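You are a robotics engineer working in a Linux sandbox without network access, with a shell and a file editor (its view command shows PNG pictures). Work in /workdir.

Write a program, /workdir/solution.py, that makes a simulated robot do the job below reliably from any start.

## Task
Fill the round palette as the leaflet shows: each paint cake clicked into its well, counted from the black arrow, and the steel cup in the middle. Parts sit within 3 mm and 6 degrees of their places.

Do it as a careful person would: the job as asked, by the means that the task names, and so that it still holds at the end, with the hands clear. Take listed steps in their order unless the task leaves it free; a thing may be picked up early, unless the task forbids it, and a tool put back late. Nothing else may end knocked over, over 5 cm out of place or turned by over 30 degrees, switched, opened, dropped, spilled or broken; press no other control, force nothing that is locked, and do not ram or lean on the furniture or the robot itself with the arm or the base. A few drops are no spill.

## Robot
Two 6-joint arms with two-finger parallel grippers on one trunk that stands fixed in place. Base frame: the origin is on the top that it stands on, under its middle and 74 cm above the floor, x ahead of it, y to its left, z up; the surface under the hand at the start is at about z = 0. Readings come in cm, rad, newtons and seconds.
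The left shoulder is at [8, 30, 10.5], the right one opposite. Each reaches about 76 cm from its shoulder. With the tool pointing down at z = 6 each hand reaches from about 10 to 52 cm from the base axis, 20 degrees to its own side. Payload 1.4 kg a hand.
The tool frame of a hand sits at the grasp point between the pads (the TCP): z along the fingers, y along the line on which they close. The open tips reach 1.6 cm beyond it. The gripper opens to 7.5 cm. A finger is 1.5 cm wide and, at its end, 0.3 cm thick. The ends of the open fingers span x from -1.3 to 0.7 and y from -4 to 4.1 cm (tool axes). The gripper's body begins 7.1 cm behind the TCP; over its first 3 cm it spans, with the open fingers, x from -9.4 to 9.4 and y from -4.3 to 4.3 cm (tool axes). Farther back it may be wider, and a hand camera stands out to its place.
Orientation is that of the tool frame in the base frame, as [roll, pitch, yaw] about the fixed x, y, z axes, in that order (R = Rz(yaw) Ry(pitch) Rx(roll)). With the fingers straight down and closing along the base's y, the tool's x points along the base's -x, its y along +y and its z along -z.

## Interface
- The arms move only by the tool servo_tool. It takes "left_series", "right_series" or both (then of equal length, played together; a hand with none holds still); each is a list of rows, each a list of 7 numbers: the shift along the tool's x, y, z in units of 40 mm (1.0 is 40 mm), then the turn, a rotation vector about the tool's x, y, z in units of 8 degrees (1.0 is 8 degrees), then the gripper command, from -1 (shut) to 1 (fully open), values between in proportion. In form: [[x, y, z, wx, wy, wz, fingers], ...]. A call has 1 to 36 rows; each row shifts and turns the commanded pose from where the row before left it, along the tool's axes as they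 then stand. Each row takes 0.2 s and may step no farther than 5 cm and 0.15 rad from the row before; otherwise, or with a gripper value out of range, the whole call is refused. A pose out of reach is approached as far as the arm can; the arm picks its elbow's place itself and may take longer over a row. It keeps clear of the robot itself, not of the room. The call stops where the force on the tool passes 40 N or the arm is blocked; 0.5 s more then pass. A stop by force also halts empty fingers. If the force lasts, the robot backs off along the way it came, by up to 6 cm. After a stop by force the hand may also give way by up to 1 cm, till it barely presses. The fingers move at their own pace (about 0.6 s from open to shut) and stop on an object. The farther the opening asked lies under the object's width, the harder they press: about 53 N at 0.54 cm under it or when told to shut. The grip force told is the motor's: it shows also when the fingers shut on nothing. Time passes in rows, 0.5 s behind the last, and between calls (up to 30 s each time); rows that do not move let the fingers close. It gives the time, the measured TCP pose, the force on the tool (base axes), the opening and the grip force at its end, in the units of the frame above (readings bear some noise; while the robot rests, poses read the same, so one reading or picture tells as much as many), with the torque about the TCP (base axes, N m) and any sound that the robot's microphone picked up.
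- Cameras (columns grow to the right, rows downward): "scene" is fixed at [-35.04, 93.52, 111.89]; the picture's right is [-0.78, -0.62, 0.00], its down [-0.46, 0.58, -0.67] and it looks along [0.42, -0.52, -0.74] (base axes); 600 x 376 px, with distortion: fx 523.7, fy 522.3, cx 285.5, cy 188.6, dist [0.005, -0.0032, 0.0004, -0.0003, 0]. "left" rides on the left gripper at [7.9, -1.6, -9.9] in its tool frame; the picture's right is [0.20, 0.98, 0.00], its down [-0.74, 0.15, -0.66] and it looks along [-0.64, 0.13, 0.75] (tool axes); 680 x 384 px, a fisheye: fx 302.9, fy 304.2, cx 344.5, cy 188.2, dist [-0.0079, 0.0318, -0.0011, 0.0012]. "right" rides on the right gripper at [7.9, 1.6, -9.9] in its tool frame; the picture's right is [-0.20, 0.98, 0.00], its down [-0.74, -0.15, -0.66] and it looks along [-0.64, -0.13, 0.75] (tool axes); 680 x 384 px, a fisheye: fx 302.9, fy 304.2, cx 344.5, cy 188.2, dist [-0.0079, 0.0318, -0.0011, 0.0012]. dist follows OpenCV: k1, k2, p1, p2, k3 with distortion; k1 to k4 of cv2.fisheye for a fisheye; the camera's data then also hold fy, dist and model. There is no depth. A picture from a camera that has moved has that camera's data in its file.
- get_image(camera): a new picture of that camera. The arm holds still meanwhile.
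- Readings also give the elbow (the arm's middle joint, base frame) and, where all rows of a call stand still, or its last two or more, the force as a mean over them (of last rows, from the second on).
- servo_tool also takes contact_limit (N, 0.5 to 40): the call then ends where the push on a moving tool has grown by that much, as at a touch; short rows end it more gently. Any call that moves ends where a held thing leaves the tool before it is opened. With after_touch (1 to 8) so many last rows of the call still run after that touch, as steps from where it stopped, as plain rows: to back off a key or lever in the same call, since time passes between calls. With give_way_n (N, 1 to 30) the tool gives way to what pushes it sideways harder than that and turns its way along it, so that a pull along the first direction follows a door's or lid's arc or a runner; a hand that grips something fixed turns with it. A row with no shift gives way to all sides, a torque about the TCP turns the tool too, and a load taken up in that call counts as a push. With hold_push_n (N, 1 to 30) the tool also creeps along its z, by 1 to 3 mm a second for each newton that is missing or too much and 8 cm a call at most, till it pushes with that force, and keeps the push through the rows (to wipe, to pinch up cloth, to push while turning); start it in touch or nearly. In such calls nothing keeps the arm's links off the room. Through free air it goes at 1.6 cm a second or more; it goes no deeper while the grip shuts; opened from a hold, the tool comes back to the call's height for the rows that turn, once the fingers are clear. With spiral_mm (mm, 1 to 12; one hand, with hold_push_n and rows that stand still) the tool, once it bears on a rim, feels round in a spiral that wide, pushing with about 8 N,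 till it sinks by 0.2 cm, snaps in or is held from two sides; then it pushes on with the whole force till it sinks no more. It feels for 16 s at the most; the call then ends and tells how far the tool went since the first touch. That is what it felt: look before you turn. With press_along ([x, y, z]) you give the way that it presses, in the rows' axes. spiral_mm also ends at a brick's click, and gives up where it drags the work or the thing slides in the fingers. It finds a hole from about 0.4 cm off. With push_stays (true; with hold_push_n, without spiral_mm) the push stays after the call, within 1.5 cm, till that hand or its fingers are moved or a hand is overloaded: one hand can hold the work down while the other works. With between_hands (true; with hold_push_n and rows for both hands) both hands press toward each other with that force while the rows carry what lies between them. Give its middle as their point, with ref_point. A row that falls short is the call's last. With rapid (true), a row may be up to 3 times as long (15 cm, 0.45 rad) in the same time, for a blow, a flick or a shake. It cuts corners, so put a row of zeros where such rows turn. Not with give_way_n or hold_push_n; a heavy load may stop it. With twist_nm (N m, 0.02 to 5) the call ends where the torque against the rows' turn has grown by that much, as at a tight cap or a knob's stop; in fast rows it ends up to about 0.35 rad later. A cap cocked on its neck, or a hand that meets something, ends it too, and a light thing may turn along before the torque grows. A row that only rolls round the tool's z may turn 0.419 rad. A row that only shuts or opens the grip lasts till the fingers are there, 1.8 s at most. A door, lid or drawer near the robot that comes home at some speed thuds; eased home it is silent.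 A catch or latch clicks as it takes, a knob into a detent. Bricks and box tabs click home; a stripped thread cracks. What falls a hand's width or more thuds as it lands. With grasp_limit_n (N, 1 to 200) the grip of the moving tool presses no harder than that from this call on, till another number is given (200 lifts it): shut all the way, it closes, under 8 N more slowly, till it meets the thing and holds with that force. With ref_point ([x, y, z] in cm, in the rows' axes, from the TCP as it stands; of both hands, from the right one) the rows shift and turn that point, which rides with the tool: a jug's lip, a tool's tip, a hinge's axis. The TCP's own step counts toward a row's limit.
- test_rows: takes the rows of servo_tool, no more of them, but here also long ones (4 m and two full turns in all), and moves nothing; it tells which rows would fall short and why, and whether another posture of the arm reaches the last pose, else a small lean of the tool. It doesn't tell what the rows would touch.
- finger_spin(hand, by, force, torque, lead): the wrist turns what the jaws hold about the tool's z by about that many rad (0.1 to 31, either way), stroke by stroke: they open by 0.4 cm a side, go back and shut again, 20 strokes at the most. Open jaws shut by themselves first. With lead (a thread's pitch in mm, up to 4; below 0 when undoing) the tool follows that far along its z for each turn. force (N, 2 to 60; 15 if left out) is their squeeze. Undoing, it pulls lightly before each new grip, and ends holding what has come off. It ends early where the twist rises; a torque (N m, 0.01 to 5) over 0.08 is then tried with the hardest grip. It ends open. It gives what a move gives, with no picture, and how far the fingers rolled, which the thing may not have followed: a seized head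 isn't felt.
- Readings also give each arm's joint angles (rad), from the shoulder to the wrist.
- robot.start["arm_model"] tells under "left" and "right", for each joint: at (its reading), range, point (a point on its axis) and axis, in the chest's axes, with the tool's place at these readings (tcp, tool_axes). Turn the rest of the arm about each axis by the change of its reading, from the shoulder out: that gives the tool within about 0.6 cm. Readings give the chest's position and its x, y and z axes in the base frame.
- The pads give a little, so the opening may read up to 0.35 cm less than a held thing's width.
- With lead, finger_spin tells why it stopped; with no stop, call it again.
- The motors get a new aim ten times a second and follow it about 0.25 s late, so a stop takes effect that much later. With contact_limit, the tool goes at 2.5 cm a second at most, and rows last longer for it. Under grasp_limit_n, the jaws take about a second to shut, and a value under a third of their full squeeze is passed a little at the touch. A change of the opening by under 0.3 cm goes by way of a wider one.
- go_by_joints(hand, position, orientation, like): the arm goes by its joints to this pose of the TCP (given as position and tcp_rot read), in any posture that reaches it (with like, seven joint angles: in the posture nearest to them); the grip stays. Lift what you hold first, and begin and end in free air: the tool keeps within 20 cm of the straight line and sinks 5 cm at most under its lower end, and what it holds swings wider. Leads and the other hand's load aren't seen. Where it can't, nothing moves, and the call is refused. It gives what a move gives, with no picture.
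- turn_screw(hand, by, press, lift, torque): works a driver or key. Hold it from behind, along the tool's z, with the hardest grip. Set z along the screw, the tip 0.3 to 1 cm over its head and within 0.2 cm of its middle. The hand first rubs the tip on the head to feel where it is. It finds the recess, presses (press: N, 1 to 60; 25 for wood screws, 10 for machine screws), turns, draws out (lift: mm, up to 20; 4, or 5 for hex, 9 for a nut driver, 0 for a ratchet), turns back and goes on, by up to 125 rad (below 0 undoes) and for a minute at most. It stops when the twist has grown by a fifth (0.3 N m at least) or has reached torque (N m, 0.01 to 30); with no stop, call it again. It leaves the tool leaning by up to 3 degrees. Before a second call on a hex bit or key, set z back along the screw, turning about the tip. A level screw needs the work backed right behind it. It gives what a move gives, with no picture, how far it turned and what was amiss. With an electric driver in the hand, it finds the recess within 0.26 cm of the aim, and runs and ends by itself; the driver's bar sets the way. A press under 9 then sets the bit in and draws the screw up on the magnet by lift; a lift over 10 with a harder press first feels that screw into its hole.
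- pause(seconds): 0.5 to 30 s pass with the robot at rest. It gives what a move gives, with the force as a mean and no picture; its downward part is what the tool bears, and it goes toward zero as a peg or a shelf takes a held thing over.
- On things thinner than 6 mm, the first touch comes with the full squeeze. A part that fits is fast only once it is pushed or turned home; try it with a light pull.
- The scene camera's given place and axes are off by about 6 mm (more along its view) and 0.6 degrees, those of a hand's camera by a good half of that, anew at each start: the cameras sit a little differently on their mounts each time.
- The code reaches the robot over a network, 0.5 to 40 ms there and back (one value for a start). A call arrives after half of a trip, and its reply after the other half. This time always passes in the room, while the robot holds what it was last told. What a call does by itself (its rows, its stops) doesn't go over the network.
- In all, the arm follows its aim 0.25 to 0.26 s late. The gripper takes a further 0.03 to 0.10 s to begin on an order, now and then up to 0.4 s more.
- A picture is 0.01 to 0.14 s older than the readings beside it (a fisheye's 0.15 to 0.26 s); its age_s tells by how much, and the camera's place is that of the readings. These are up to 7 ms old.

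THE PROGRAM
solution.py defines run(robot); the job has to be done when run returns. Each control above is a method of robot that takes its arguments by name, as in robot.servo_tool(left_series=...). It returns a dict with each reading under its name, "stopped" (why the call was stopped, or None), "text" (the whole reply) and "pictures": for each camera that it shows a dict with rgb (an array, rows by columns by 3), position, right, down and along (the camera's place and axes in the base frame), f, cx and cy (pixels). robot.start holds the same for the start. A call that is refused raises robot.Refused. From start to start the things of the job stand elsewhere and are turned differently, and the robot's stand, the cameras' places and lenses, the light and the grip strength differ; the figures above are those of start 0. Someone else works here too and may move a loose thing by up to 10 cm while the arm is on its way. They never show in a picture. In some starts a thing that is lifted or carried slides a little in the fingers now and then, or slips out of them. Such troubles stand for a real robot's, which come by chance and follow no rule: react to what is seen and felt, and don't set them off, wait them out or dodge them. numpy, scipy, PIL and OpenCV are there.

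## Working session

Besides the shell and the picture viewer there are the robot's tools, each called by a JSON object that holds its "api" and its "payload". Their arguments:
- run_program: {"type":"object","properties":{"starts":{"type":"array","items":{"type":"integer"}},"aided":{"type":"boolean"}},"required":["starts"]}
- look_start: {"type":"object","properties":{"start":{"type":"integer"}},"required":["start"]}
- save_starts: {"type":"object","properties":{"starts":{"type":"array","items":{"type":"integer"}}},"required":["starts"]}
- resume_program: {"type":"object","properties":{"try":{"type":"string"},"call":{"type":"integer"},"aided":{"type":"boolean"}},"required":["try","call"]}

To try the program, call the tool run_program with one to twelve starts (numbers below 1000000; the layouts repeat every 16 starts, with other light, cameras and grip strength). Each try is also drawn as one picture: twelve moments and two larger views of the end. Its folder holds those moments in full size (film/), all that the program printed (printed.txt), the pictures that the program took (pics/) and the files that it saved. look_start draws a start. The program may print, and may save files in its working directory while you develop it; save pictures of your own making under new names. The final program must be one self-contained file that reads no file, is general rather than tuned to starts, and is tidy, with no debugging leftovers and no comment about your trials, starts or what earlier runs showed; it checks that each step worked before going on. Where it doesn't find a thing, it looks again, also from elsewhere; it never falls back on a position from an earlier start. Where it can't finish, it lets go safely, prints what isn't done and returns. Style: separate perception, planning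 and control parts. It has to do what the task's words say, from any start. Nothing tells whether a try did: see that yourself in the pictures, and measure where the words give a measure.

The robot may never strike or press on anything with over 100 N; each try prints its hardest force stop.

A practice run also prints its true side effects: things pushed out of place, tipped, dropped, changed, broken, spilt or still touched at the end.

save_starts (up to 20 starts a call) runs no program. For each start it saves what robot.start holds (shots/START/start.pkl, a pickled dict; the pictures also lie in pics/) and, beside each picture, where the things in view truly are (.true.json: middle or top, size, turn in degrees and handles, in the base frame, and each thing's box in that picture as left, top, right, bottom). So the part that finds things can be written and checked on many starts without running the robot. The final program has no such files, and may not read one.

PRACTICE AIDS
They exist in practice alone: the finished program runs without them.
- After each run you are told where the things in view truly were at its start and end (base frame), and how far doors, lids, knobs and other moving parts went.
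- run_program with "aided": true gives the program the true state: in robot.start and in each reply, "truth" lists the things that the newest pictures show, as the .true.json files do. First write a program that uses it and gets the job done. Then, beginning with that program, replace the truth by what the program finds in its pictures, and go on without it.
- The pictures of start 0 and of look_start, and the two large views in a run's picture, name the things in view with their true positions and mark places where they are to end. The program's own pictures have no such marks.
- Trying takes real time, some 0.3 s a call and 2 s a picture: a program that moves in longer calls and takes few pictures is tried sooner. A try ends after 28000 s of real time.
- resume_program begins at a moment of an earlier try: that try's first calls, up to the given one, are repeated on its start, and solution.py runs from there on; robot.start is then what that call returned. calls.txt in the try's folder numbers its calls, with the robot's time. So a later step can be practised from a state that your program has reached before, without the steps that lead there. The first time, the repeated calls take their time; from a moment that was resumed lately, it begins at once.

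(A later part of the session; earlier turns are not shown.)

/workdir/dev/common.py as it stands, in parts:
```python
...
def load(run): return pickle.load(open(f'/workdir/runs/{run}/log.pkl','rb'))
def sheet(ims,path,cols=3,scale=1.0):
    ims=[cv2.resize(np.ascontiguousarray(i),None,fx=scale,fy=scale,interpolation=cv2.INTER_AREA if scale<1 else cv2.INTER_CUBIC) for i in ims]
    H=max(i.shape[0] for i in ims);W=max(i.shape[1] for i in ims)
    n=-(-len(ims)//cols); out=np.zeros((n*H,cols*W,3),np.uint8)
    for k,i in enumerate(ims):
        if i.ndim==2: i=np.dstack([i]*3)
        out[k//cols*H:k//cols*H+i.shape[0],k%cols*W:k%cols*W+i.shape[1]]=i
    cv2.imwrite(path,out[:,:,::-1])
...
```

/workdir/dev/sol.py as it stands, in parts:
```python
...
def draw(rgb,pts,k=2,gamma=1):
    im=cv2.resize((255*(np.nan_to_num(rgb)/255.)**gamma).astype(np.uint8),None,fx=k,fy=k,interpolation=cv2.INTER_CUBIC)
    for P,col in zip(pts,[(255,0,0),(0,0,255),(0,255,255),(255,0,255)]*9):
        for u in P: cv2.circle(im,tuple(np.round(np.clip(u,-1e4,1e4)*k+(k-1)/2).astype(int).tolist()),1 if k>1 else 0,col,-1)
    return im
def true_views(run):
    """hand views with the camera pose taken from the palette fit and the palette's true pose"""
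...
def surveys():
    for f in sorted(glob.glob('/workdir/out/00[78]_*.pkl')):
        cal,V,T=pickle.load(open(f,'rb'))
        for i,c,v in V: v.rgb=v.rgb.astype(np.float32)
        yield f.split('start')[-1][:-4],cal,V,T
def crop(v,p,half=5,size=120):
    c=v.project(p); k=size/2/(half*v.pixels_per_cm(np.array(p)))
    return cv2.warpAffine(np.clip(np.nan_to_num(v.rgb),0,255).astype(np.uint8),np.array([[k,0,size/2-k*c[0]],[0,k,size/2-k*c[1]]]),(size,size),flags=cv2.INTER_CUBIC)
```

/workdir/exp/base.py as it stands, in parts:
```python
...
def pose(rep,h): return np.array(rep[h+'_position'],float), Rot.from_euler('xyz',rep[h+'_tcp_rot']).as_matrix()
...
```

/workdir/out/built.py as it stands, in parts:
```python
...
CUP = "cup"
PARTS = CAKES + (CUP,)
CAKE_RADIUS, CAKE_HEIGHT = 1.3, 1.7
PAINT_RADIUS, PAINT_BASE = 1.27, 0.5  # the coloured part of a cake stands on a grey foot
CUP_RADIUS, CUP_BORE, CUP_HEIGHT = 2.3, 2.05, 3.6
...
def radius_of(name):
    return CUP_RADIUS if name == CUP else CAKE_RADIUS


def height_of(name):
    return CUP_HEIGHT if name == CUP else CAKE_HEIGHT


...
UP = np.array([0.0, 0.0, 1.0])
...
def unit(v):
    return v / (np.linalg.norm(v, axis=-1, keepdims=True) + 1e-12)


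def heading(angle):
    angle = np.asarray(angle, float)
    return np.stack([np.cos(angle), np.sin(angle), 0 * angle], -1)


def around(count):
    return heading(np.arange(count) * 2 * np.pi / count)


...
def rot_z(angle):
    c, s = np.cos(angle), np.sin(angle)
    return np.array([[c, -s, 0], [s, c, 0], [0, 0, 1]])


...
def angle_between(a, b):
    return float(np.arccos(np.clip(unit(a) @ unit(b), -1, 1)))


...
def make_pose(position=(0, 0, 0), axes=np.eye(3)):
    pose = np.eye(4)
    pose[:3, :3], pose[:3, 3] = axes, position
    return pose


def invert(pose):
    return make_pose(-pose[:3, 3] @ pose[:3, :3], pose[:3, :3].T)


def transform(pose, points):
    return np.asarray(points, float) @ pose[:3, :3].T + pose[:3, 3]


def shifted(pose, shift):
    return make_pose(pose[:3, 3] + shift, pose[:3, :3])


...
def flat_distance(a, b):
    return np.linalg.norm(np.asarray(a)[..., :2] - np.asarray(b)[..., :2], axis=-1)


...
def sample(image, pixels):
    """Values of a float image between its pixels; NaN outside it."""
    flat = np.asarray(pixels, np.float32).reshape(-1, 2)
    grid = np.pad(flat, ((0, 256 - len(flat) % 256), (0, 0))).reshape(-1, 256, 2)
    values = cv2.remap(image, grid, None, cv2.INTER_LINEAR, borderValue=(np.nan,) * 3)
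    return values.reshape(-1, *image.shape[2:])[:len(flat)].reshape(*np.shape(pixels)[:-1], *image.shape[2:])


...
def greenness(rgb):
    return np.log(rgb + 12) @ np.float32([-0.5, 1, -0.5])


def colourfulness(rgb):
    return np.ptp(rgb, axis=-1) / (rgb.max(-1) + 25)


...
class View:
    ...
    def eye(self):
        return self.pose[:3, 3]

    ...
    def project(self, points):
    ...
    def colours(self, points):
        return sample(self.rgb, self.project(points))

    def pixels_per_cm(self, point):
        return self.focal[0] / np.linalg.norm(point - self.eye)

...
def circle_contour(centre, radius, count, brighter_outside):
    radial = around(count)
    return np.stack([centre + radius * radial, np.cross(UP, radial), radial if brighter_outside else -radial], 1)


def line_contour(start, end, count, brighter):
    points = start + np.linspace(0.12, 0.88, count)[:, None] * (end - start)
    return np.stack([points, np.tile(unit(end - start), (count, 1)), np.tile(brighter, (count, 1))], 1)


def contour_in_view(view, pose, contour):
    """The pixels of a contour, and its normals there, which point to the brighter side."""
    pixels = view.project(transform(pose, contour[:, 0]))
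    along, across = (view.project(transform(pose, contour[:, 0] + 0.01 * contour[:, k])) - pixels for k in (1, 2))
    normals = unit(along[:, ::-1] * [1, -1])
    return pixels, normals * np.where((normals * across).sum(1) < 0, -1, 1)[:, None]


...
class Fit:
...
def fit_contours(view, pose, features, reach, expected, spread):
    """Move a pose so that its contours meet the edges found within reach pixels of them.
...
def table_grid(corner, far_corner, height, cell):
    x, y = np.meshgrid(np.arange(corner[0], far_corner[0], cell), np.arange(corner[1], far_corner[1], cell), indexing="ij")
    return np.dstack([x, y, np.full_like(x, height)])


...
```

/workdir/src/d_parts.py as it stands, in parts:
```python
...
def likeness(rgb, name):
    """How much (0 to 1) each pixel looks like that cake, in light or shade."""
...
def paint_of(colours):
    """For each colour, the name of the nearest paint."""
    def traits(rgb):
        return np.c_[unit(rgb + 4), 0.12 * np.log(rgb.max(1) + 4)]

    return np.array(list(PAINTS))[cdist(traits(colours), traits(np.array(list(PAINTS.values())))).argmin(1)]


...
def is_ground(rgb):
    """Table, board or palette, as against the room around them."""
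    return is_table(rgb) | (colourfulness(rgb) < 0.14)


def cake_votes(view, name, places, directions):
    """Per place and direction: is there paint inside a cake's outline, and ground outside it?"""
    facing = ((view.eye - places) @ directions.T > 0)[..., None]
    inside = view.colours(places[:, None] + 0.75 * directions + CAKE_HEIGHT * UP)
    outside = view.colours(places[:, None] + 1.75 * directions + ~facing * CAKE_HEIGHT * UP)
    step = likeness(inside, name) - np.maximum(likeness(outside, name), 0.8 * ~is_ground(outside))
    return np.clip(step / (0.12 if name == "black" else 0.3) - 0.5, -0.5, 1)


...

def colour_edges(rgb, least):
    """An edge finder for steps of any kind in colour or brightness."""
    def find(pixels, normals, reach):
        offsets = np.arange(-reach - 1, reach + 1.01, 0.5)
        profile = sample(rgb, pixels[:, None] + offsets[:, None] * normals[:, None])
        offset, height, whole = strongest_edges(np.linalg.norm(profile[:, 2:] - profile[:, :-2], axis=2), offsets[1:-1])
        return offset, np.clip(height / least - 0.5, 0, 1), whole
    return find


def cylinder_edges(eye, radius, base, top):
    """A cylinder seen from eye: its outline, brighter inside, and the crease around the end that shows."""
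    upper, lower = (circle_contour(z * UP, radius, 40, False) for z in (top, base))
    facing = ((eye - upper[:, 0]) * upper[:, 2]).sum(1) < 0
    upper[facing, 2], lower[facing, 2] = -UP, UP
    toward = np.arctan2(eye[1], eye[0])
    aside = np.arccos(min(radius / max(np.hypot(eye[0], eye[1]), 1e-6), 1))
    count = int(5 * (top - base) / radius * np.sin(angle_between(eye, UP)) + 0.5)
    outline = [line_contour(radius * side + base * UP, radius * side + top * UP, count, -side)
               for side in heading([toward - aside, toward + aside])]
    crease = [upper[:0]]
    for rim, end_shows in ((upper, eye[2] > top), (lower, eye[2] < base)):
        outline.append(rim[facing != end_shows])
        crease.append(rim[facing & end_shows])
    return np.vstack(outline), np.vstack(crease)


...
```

View /workdir/out/a.png

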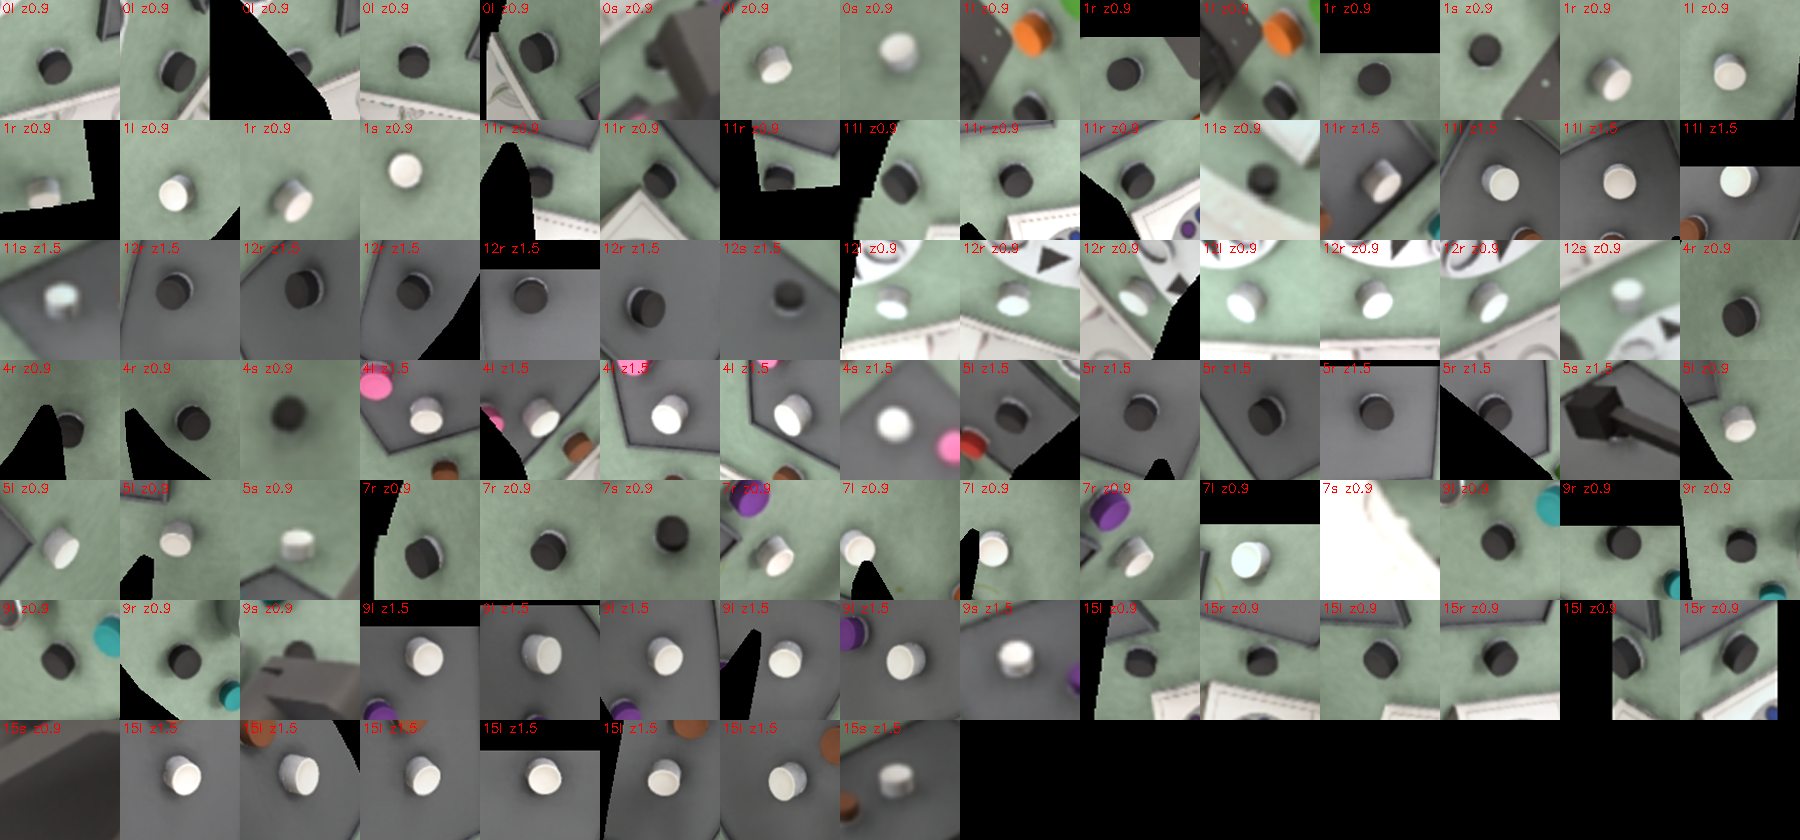

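```bash
cd /workdir; python - <<'E'
s=open('src/d_parts.py').read()
a=s.index('def cake_votes'); b=s.index('def colour_edges')
new='''def ranked(values, share):
    """Per row, the value that this share of its known values lies below; NaN where too few are known."""
    known = np.isfinite(values).sum(1)
    value = np.sort(values, 1)[np.arange(len(values)), np.int32(share * known)]
    return np.where(known >= 0.7 * values.shape[1], value, np.nan)


def cake_scores(view, name, places, count):
    """For each place, by how much a cake's top there looks more like that paint than its surroundings do."""
    ring = around(count)
    top = np.vstack([0 * UP, 0.85 * ring]) + CAKE_HEIGHT * UP
    beside = np.vstack([1.8 * ring, 2.2 * ring @ rot_z(np.pi / count)])
    behind = ((view.eye - places) @ beside.T < 0)[..., None]
    inside = likeness(view.colours(places[:, None] + top), name)
    rgb = view.colours(places[:, None] + beside + behind * CAKE_HEIGHT * UP)
    outside = np.maximum(likeness(rgb, name), 0.6 * ~is_ground(rgb))
    return np.nan_to_num(ranked(inside, 0.1) - ranked(outside, 0.75))


def cup_scores(view, places, count):
    """For each place, how much of a thin bright rim around a dark grey mouth shows there."""
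    radii = (CUP_BORE + CUP_RADIUS) / 2 + 0.13 * np.arange(-5, 6)
    rgb = view.colours(places[:, None] + radii[:, None, None, None] * around(count) + CUP_HEIGHT * UP)
    shine = np.log(rgb[..., 0] + 30) - 2 * greenness(rgb)
    ridge = (shine[3:-3] - np.maximum(shine[:-6], np.minimum(shine[6:], np.log(130)))).max(0)
    votes = np.clip(ridge / 0.07 - 0.5, -0.5, 1) * ((rgb[0, ..., 0] < 160) & (colourfulness(rgb[0]) < 0.18))
    return 1.6 * np.nansum(votes, 1) / np.maximum(np.isfinite(votes).sum(1), 0.75 * count) - 0.6


def part_scores(view, name, places, count=16):
    return cup_scores(view, places, count) if name == CUP else cake_scores(view, name, places, count)


@dataclass
class Sighting:
    score: float
    pose: np.ndarray  # the middle of the underside; z is the part's axis


def find_parts(view, names, corner, far_corner, floor, cell):
    """For each name, the likely places of that part within a stretch of the table, the best first."""
    grid = table_grid(corner, far_corner, floor, cell).reshape(-1, 3)
    grid = grid[unit(view.eye - grid)[:, 2] > 0.42]
    tops = {height: view.colours(grid + height * UP) for height in set(map(height_of, names))}
    taken = {height: np.isfinite(top[:, 0]) & (np.abs(greenness(top) - 0.2) > 0.1) | (colourfulness(top) > 0.3) for height, top in tops.items()}
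    paints = {height: paint_of(top[taken[height]]) for height, top in tops.items()}
    found = {name: [] for name in names}
    for name in names:
        height = height_of(name)
        places = grid[taken[height]][np.isin(paints[height], ["black", "white"] if name == CUP else [name])]
        places = places[part_scores(view, name, places, 4) > 0.05]
        scores = part_scores(view, name, places)
        while len(found[name]) < 3 and scores.max(initial=0) > 0.15:
            near = flat_distance(places, places[scores.argmax()]) < 2
            found[name].append(Sighting(scores.max(), make_pose(places[near & (scores > 0.8 * scores.max())].mean(0))))
            scores[near] = 0
    return found


'''
open('src/d_parts.py','w').write(s[:a]+new+s[b:])
E
python dev/t_det.py 2>&1 | tail -12
```

```text
   3.4 yel:11/0.86 ora:4/0.93 red:4/1.00 pin:7/0.98 pur:5/1.00 blu:4/0.98 tea:4/0.76 gre:6/0.82 bro:5/0.97 bla:8/1.00 whi:6/0.86 cup:5/1.00
   2.7 yel:9/0.93 ora:6/0.97 red:3/0.99 pin:4/0.84 pur:7/0.98 blu:8/0.97 tea:8/0.91 gre:6/0.84 bro:9/0.95 bla:7/1.00 whi:7/0.87 cup:7/1.00
   3.3 yel:3/0.86 ora:7/0.99 red:3/0.99 pin:7/0.99 pur:8/0.99 blu:8/1.00 tea:6/0.91 gre:6/1.00 bro:11/0.97 bla:10/0.95 whi:7/0.85 cup:3/1.00
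   3.2 yel:7/0.92 ora:6/0.98 red:2/0.99 pin:7/1.00 pur:5/0.99 blu:8/1.00 tea:4/0.92 gre:7/1.00 bro:4/0.96 bla:9/0.64 whi:10/0.90 cup:6/1.00
   2.9 yel:8/0.94 ora:3/0.90 red:6/0.99 pin:6/0.92 pur:7/1.00 blu:9/1.00 tea:7/0.94 gre:6/0.84 bro:8/0.95 bla:4/0.99 whi:7/0.92 cup:5/1.00
   2.9 yel:7/0.99 ora:6/0.95 red:8/0.99 pin:8/0.97 pur:6/0.98 blu:3/1.00 tea:7/0.98 gre:7/0.81 bro:8/0.97 bla:7/0.70 whi:7/0.89 cup:7/1.00
   3.1 yel:8/0.98 ora:7/0.96 red:3/0.19 pin:10/0.98 pur:6/0.99 blu:6/1.00 tea:8/0.90 gre:9/1.00 bro:4/0.98 bla:5/1.00 whi:6/0.87 cup:7/1.00
   2.8 yel:8/0.80 ora:10/0.94 red:6/0.98 pin:7/1.00 pur:8/0.99 blu:7/0.99 tea:8/0.91 gre:7/0.98 bro:5/0.91 bla:8/0.84 whi:8/0.87 cup:5/1.00
   2.9 yel:5/0.73 ora:7/0.96 red:6/0.97 pin:5/1.00 pur:6/0.99 blu:6/0.99 tea:7/0.91 gre:6/0.98 bro:6/0.98 bla:9/0.84 whi:8/0.88 cup:3/0.84
280
```

View /workdir/out/a.png

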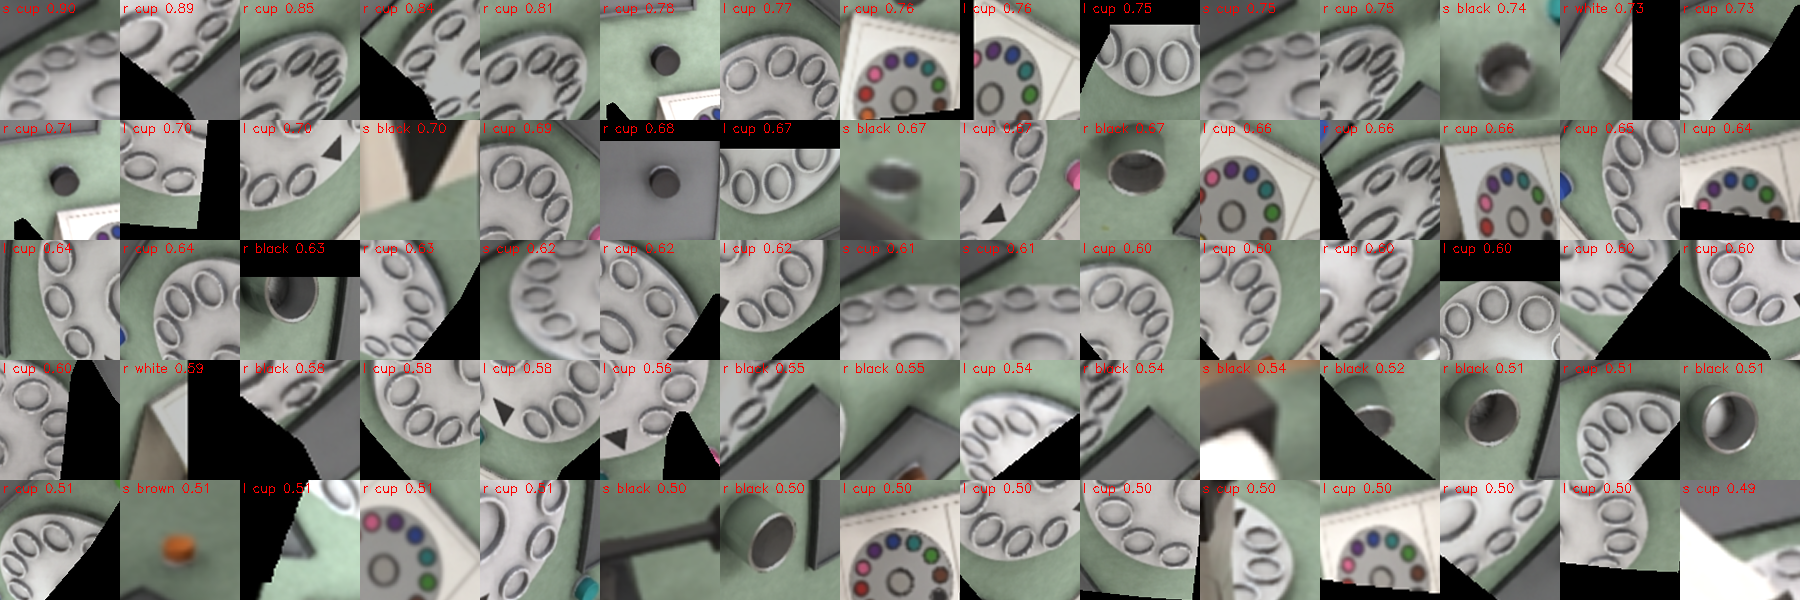

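```bash
cd /workdir; python - <<'E'
s=open('src/d_parts.py').read()
a=s.index('    shine = np.log'); b=s.index('def part_scores')
new='''    shine = np.log(rgb[..., 0] + 30) - 2 * greenness(rgb)
    before_white = likeness(rgb[6:], "white") > 0.5
    ridge = (shine[3:-3] - np.maximum(shine[:-6], shine[6:] * ~before_white)).max(0)
    votes = np.clip(ridge / 0.07 - 0.5, -0.5, 1) * (colourfulness(rgb[0]) < 0.18)
    darkness = np.clip((160 - ranked(rgb[0, ..., 0], 0.5)) / 30, 0, 1)
    return np.nan_to_num(darkness * (1.6 * np.nansum(votes, 1) / np.maximum(np.isfinite(votes).sum(1), 0.75 * count) - 0.6))


'''
s=s[:a]+new+s[b:]
s=s.replace("ranked(inside, 0.1) - ranked(outside, 0.75)","ranked(inside, 0.1) - (ranked(outside, 0.7) + ranked(outside, 0.88)) / 2")
open('src/d_parts.py','w').write(s)
E
python dev/t_det.py 2>&1 | tail -12
cat > dev/t_tp.py <<'E'
from sol import *
ims=[]
for s,cal,V,T in surveys():
    for n in (('red','cup') if s=='7' else ('cup',)):
        k=0
        for i,c,v in V:
            p=np.array(T[n]['centre']); 
            if np.isfinite(v.colours(p)).all() and unit(v.eye-p)[2]>.42 and k<8:
                f=find_parts(v,[n],p[:2]-6,p[:2]+6,.2,.35)[n]
                ims.append(cv2.putText(crop(v,p,7),f'{s}{c[0]} {f[0].score if f else 0:.2f}',(2,12),0,.42,(255,0,0))); k+=1
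print(len(ims)); sheet(ims[:105],'out/b.png',15)
E
python dev/t_tp.py
```

```text
   3.5 yel:10/0.82 ora:4/0.93 red:4/1.00 pin:8/0.95 pur:5/1.00 blu:4/0.98 tea:3/0.70 gre:6/0.82 bro:5/0.97 bla:7/0.96 whi:5/0.86 cup:4/0.78
   2.6 yel:9/0.93 ora:6/0.97 red:3/0.99 pin:4/0.78 pur:7/0.98 blu:8/0.97 tea:7/0.90 gre:6/0.84 bro:9/0.92 bla:8/0.91 whi:7/0.87 cup:7/1.00
   3.1 yel:3/0.86 ora:7/0.98 red:3/0.99 pin:7/0.99 pur:7/0.99 blu:8/1.00 tea:5/0.91 gre:6/1.00 bro:11/0.97 bla:9/0.95 whi:7/0.84 cup:3/1.00
   3.0 yel:7/0.92 ora:7/0.98 red:2/0.99 pin:6/1.00 pur:5/0.99 blu:8/1.00 tea:4/0.92 gre:6/1.00 bro:4/0.96 bla:8/0.62 whi:10/0.89 cup:6/1.00
   3.1 yel:8/0.94 ora:3/0.90 red:6/0.99 pin:6/0.88 pur:7/1.00 blu:8/1.00 tea:7/0.94 gre:6/0.84 bro:8/0.95 bla:4/0.99 whi:7/0.92 cup:5/1.00
   3.4 yel:8/0.99 ora:6/0.95 red:8/0.99 pin:8/0.97 pur:6/0.97 blu:3/1.00 tea:7/0.97 gre:7/0.81 bro:6/0.97 bla:7/0.66 whi:6/0.89 cup:7/1.00
   4.1 yel:8/0.97 ora:8/0.96 red:3/0.18 pin:12/0.97 pur:6/0.99 blu:6/1.00 tea:10/0.88 gre:8/1.00 bro:5/0.98 bla:5/1.00 whi:6/0.87 cup:7/1.00
   4.0 yel:7/0.78 ora:9/0.92 red:7/0.98 pin:7/1.00 pur:8/0.99 blu:7/0.97 tea:8/0.91 gre:7/0.98 bro:5/0.91 bla:10/0.82 whi:8/0.86 cup:4/0.99
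   3.3 yel:5/0.73 ora:7/0.96 red:6/0.97 pin:6/1.00 pur:6/0.99 blu:6/0.99 tea:7/0.90 gre:6/0.98 bro:6/0.98 bla:10/0.84 whi:8/0.87 cup:2/0.81
174
64
```

View /workdir/out/b.png

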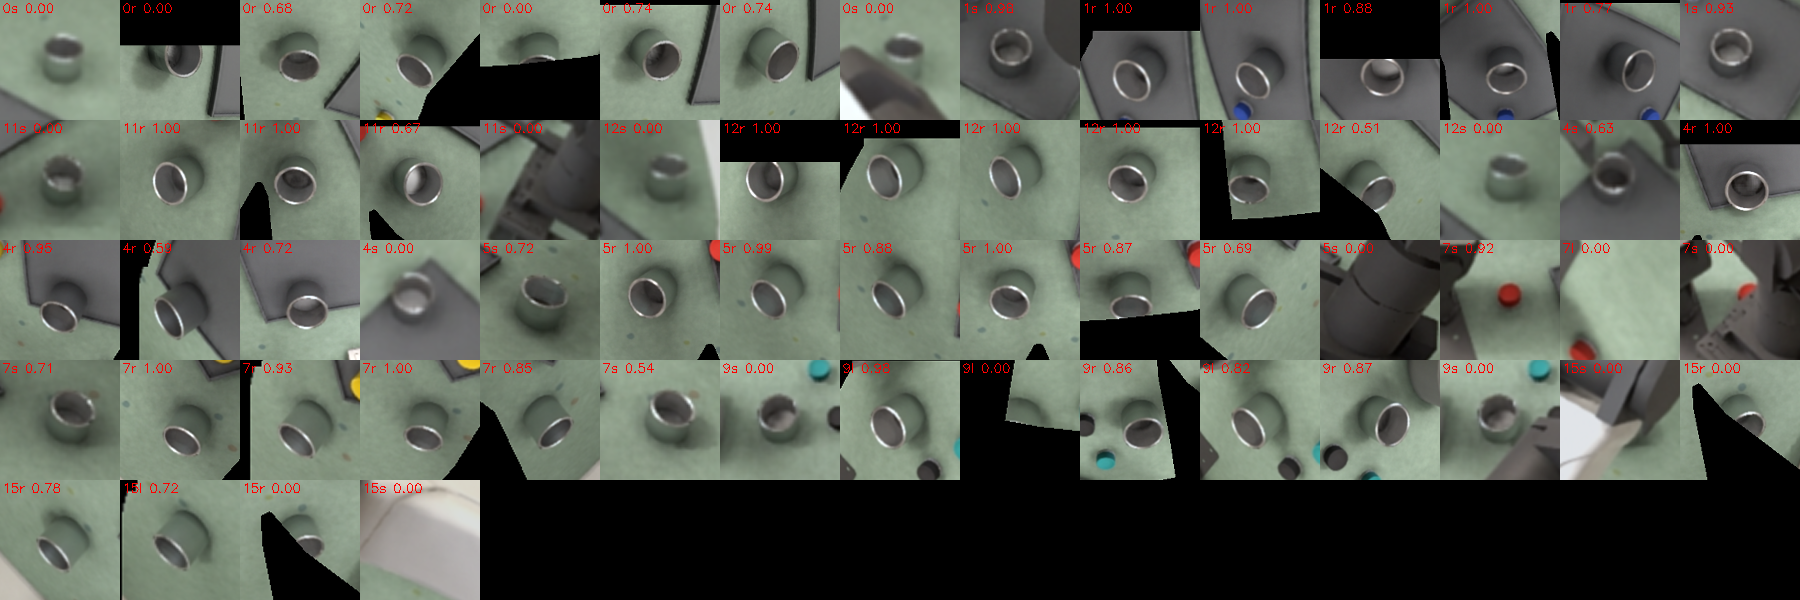

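```bash
cd /workdir; grep -n "=====\|heard" runs/006_start13/out.txt | cut -c1-170 | head -30; cat > dev/t_fit.py <<'E'
from sol import *
C=[]
for run in ('005_start6','005_start13','006_start13'):
    for i,c,v,T in true_views(run):
        for n in PARTS:
            if n in T and np.linalg.norm(v.eye-T[n]['centre'])<20 and flat_distance(T[n]['centre'],v.tool[:3,3])<2.5 and T[n]['tilt']<5:
                v.rgb=v.rgb.astype(np.float16); C.append((run,i,n,v,T[n]))
pickle.dump(C,open('out/close.pkl','wb')); print(len(C),[(n,sum(c[2]==n for c in C)) for n in PARTS])
ims=[]
for run,i,n,v,t in C:
    v.rgb=v.rgb.astype(np.float32)
    if n in('white','cup','black'): ims.append(crop(v,np.array(t['centre']),2.6 if n!='cup' else 4,300))
sheet(ims[:18],'out/a.png',6)
E
python dev/t_fit.py 2>&1 | tail -3
```

```text
4:7 ===== red
54:40 step t 38.5 [ 30.97 -19.57   3.03] F [-2.7, -0.3, 27.7] w 2.43 53.4 None ['heard: snap']
56:41 step t 39.2 [ 30.95 -19.57   2.96] F [-5.7, -2.1, 32.7] w 2.43 53.1 None ['heard: pop']
64:45 ===== blue
86:64 push t 65.8 [ 23.33 -11.43   3.26] F [-0.8, -1.7, 24.6] w 2.41 52.6 None ['heard: snap']
94:68 ===== teal
125:89 step t 89.4 [24.63 -7.46  3.65] F [-1.0, -0.7, 3.4] w 2.44 53.2 None ['heard: snap']
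151:102 ===== brown
180:123 ===== black
209:144 ===== white
211:146 ===== cup
62 [('yellow', 5), ('orange', 0), ('red', 6), ('pink', 0), ('purple', 0), ('blue', 8), ('teal', 12), ('green', 3), ('brown', 12), ('black', 12), ('white', 2), ('cup', 2)]
```

View /workdir/out/a.png

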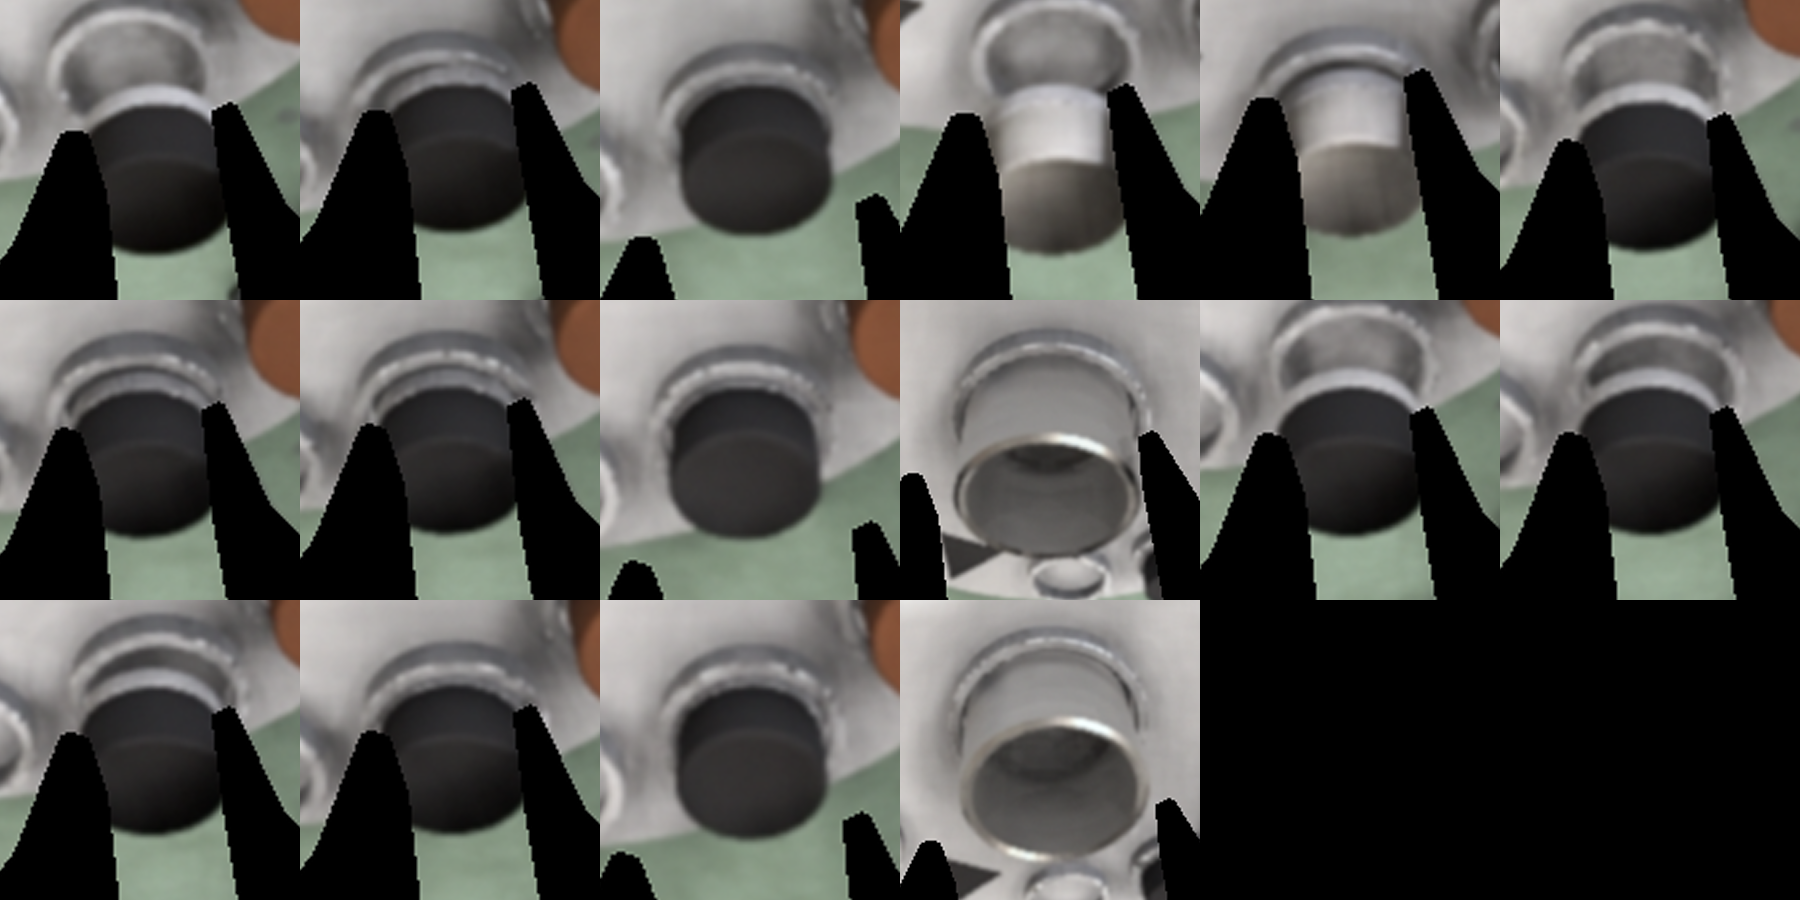

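```bash
cd /workdir; cp src/d_parts.py out/d_parts_old.py; python - <<'E'
s=open('src/d_parts.py').read()
a=s.index('def cylinder_edges')
new='''def part_edges(name, eye):
    """The contour that a part shows to an eye; both are in the part's frame."""
    radius, top = (CUP_RADIUS, CUP_HEIGHT) if name == CUP else (PAINT_RADIUS, CAKE_HEIGHT)
    circles = [(radius, top, eye[2] > top), (radius_of(name), 0, eye[2] < 0)]
    if name == CUP:
        circles += [(CUP_BORE, top, True)] * bool(eye[2] > top)
    elif name != "white":
        circles += [(radius, PAINT_BASE, False)]
    edges = []
    for size, height, shows_whole in circles:
        circle = circle_contour(height * UP, size, 40, True)
        edges.append(circle[shows_whole | (((eye - circle[:, 0]) * circle[:, 2]).sum(1) > 0)])
    aside = np.arccos(radius / max(np.hypot(eye[0], eye[1]), radius))
    count = round(5 * np.sin(angle_between(eye, UP)))
    for side in heading(np.arctan2(eye[1], eye[0]) + np.array([-aside, aside])):
        edges.append(line_contour(radius * side + PAINT_BASE * UP, radius * side + top * UP, count, side))
    return np.vstack(edges)


def slide_onto_edges(view, pose, contour, reach):
    """The pose, shifted by up to reach across the line of sight and a little along it, where its contour meets most edges."""
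    middle = pose[:3, 3]
    sight = unit(middle - view.eye)
    sideways = unit(np.cross(sight, view.pose[:3, 1]))
    across = np.array([sideways, np.cross(sight, sideways)]) * 1.3 / view.pixels_per_cm(middle)
    count = int(reach / np.linalg.norm(across[0])) + 1
    shifts = np.mgrid[-count:count + 1, -count:count + 1].reshape(2, -1).T @ across
    offsets = (view.project(middle + shifts) - view.project(middle))[:, None]
    trials = []
    for depth in (-0.4, 0, 0.4):
        pixels, normals = contour_in_view(view, shifted(pose, depth * sight), contour)
        steps = sample(view.rgb, pixels + normals + offsets) - sample(view.rgb, pixels - normals + offsets)
        strength = np.nan_to_num(np.tanh(np.linalg.norm(steps, axis=2) / 25), nan=0.35).mean(1)
        scores = strength - 0.04 * (np.linalg.norm(shifts, axis=1) / reach + abs(depth))
        trials.append((scores.max(), shifts[scores.argmax()] + depth * sight))
    return shifted(pose, max(trials, key=lambda trial: trial[0])[1])


def fit_part(view, name, expected, spread, reach):
    """Fit a part that lies within reach of where it is expected."""
    def edges(pose):
        return part_edges(name, transform(invert(pose), view.eye))

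    fit = Fit(slide_onto_edges(view, expected, edges(expected), reach))
    for pixels in (2.5, 2, 1.5):
        fit = fit_contours(view, fit.pose, [(edges(fit.pose), colour_edges(view.rgb, 6))], pixels, expected, spread)
    return fit


'''
open('src/d_parts.py','w').write(s[:a]+new)
E
cat > dev/t_fit2.py <<'E'
from sol import *
import time
rng=np.random.default_rng(0); R={}; ims=[]; t0=time.time()
for run,i,n,v,t in pickle.load(open('out/close.pkl','rb')):
    v.rgb=v.rgb.astype(np.float32); tp=make_pose(np.array(t['centre'])-height_of(n)/2*UP)
    f=fit_part(v,n,shifted(tp,rng.uniform(-.35,.35,3)),[.5,.5,.5,.01,.01,.01],.7)
    R.setdefault(n,[]).append([*((f.pose[:3,3]-tp[:3,3])@v.tool[:3,:3]),f.support])
    if n in('white','cup') or len(R[n])==2:
        P=v.project(transform(f.pose,part_edges(n,transform(invert(f.pose),v.eye))[:,0])); c=np.int32(P.mean(0)); h=70
        ims.append(draw(np.clip(v.rgb[c[1]-h:c[1]+h,c[0]-h:c[0]+h],0,255),[P-c+h],3))
for n,r in R.items(): print(n,len(r),np.mean(r,0),np.std(r,0))
print(time.time()-t0); sheet(ims,'out/a.png',4)
E
python dev/t_fit2.py 2>&1 | tail -12
```

```text
yellow 5 [-0.17 -0.05  0.13  0.8 ] [0.08 0.06 0.1  0.07]
blue 8 [-0.16 -0.06  0.05  0.76] [0.12 0.03 0.13 0.09]
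green 3 [-0.21  0.01  0.08  0.75] [0.11 0.02 0.13 0.07]
brown 12 [-0.17 -0.03  0.08  0.76] [0.11 0.05 0.1  0.08]
black 12 [-0.18 -0.06  0.1   0.73] [0.15 0.07 0.15 0.09]
white 2 [-0.09 -0.   -0.2   0.91] [0.31 0.02 0.1  0.03]
red 6 [-0.19 -0.07  0.1   0.78] [0.08 0.03 0.14 0.05]
teal 12 [-0.16 -0.04  0.14  0.75] [0.09 0.04 0.11 0.08]
cup 2 [-0.06 -0.04  0.01  0.66] [0.04 0.04 0.05 0.05]
1.2262449264526367
```

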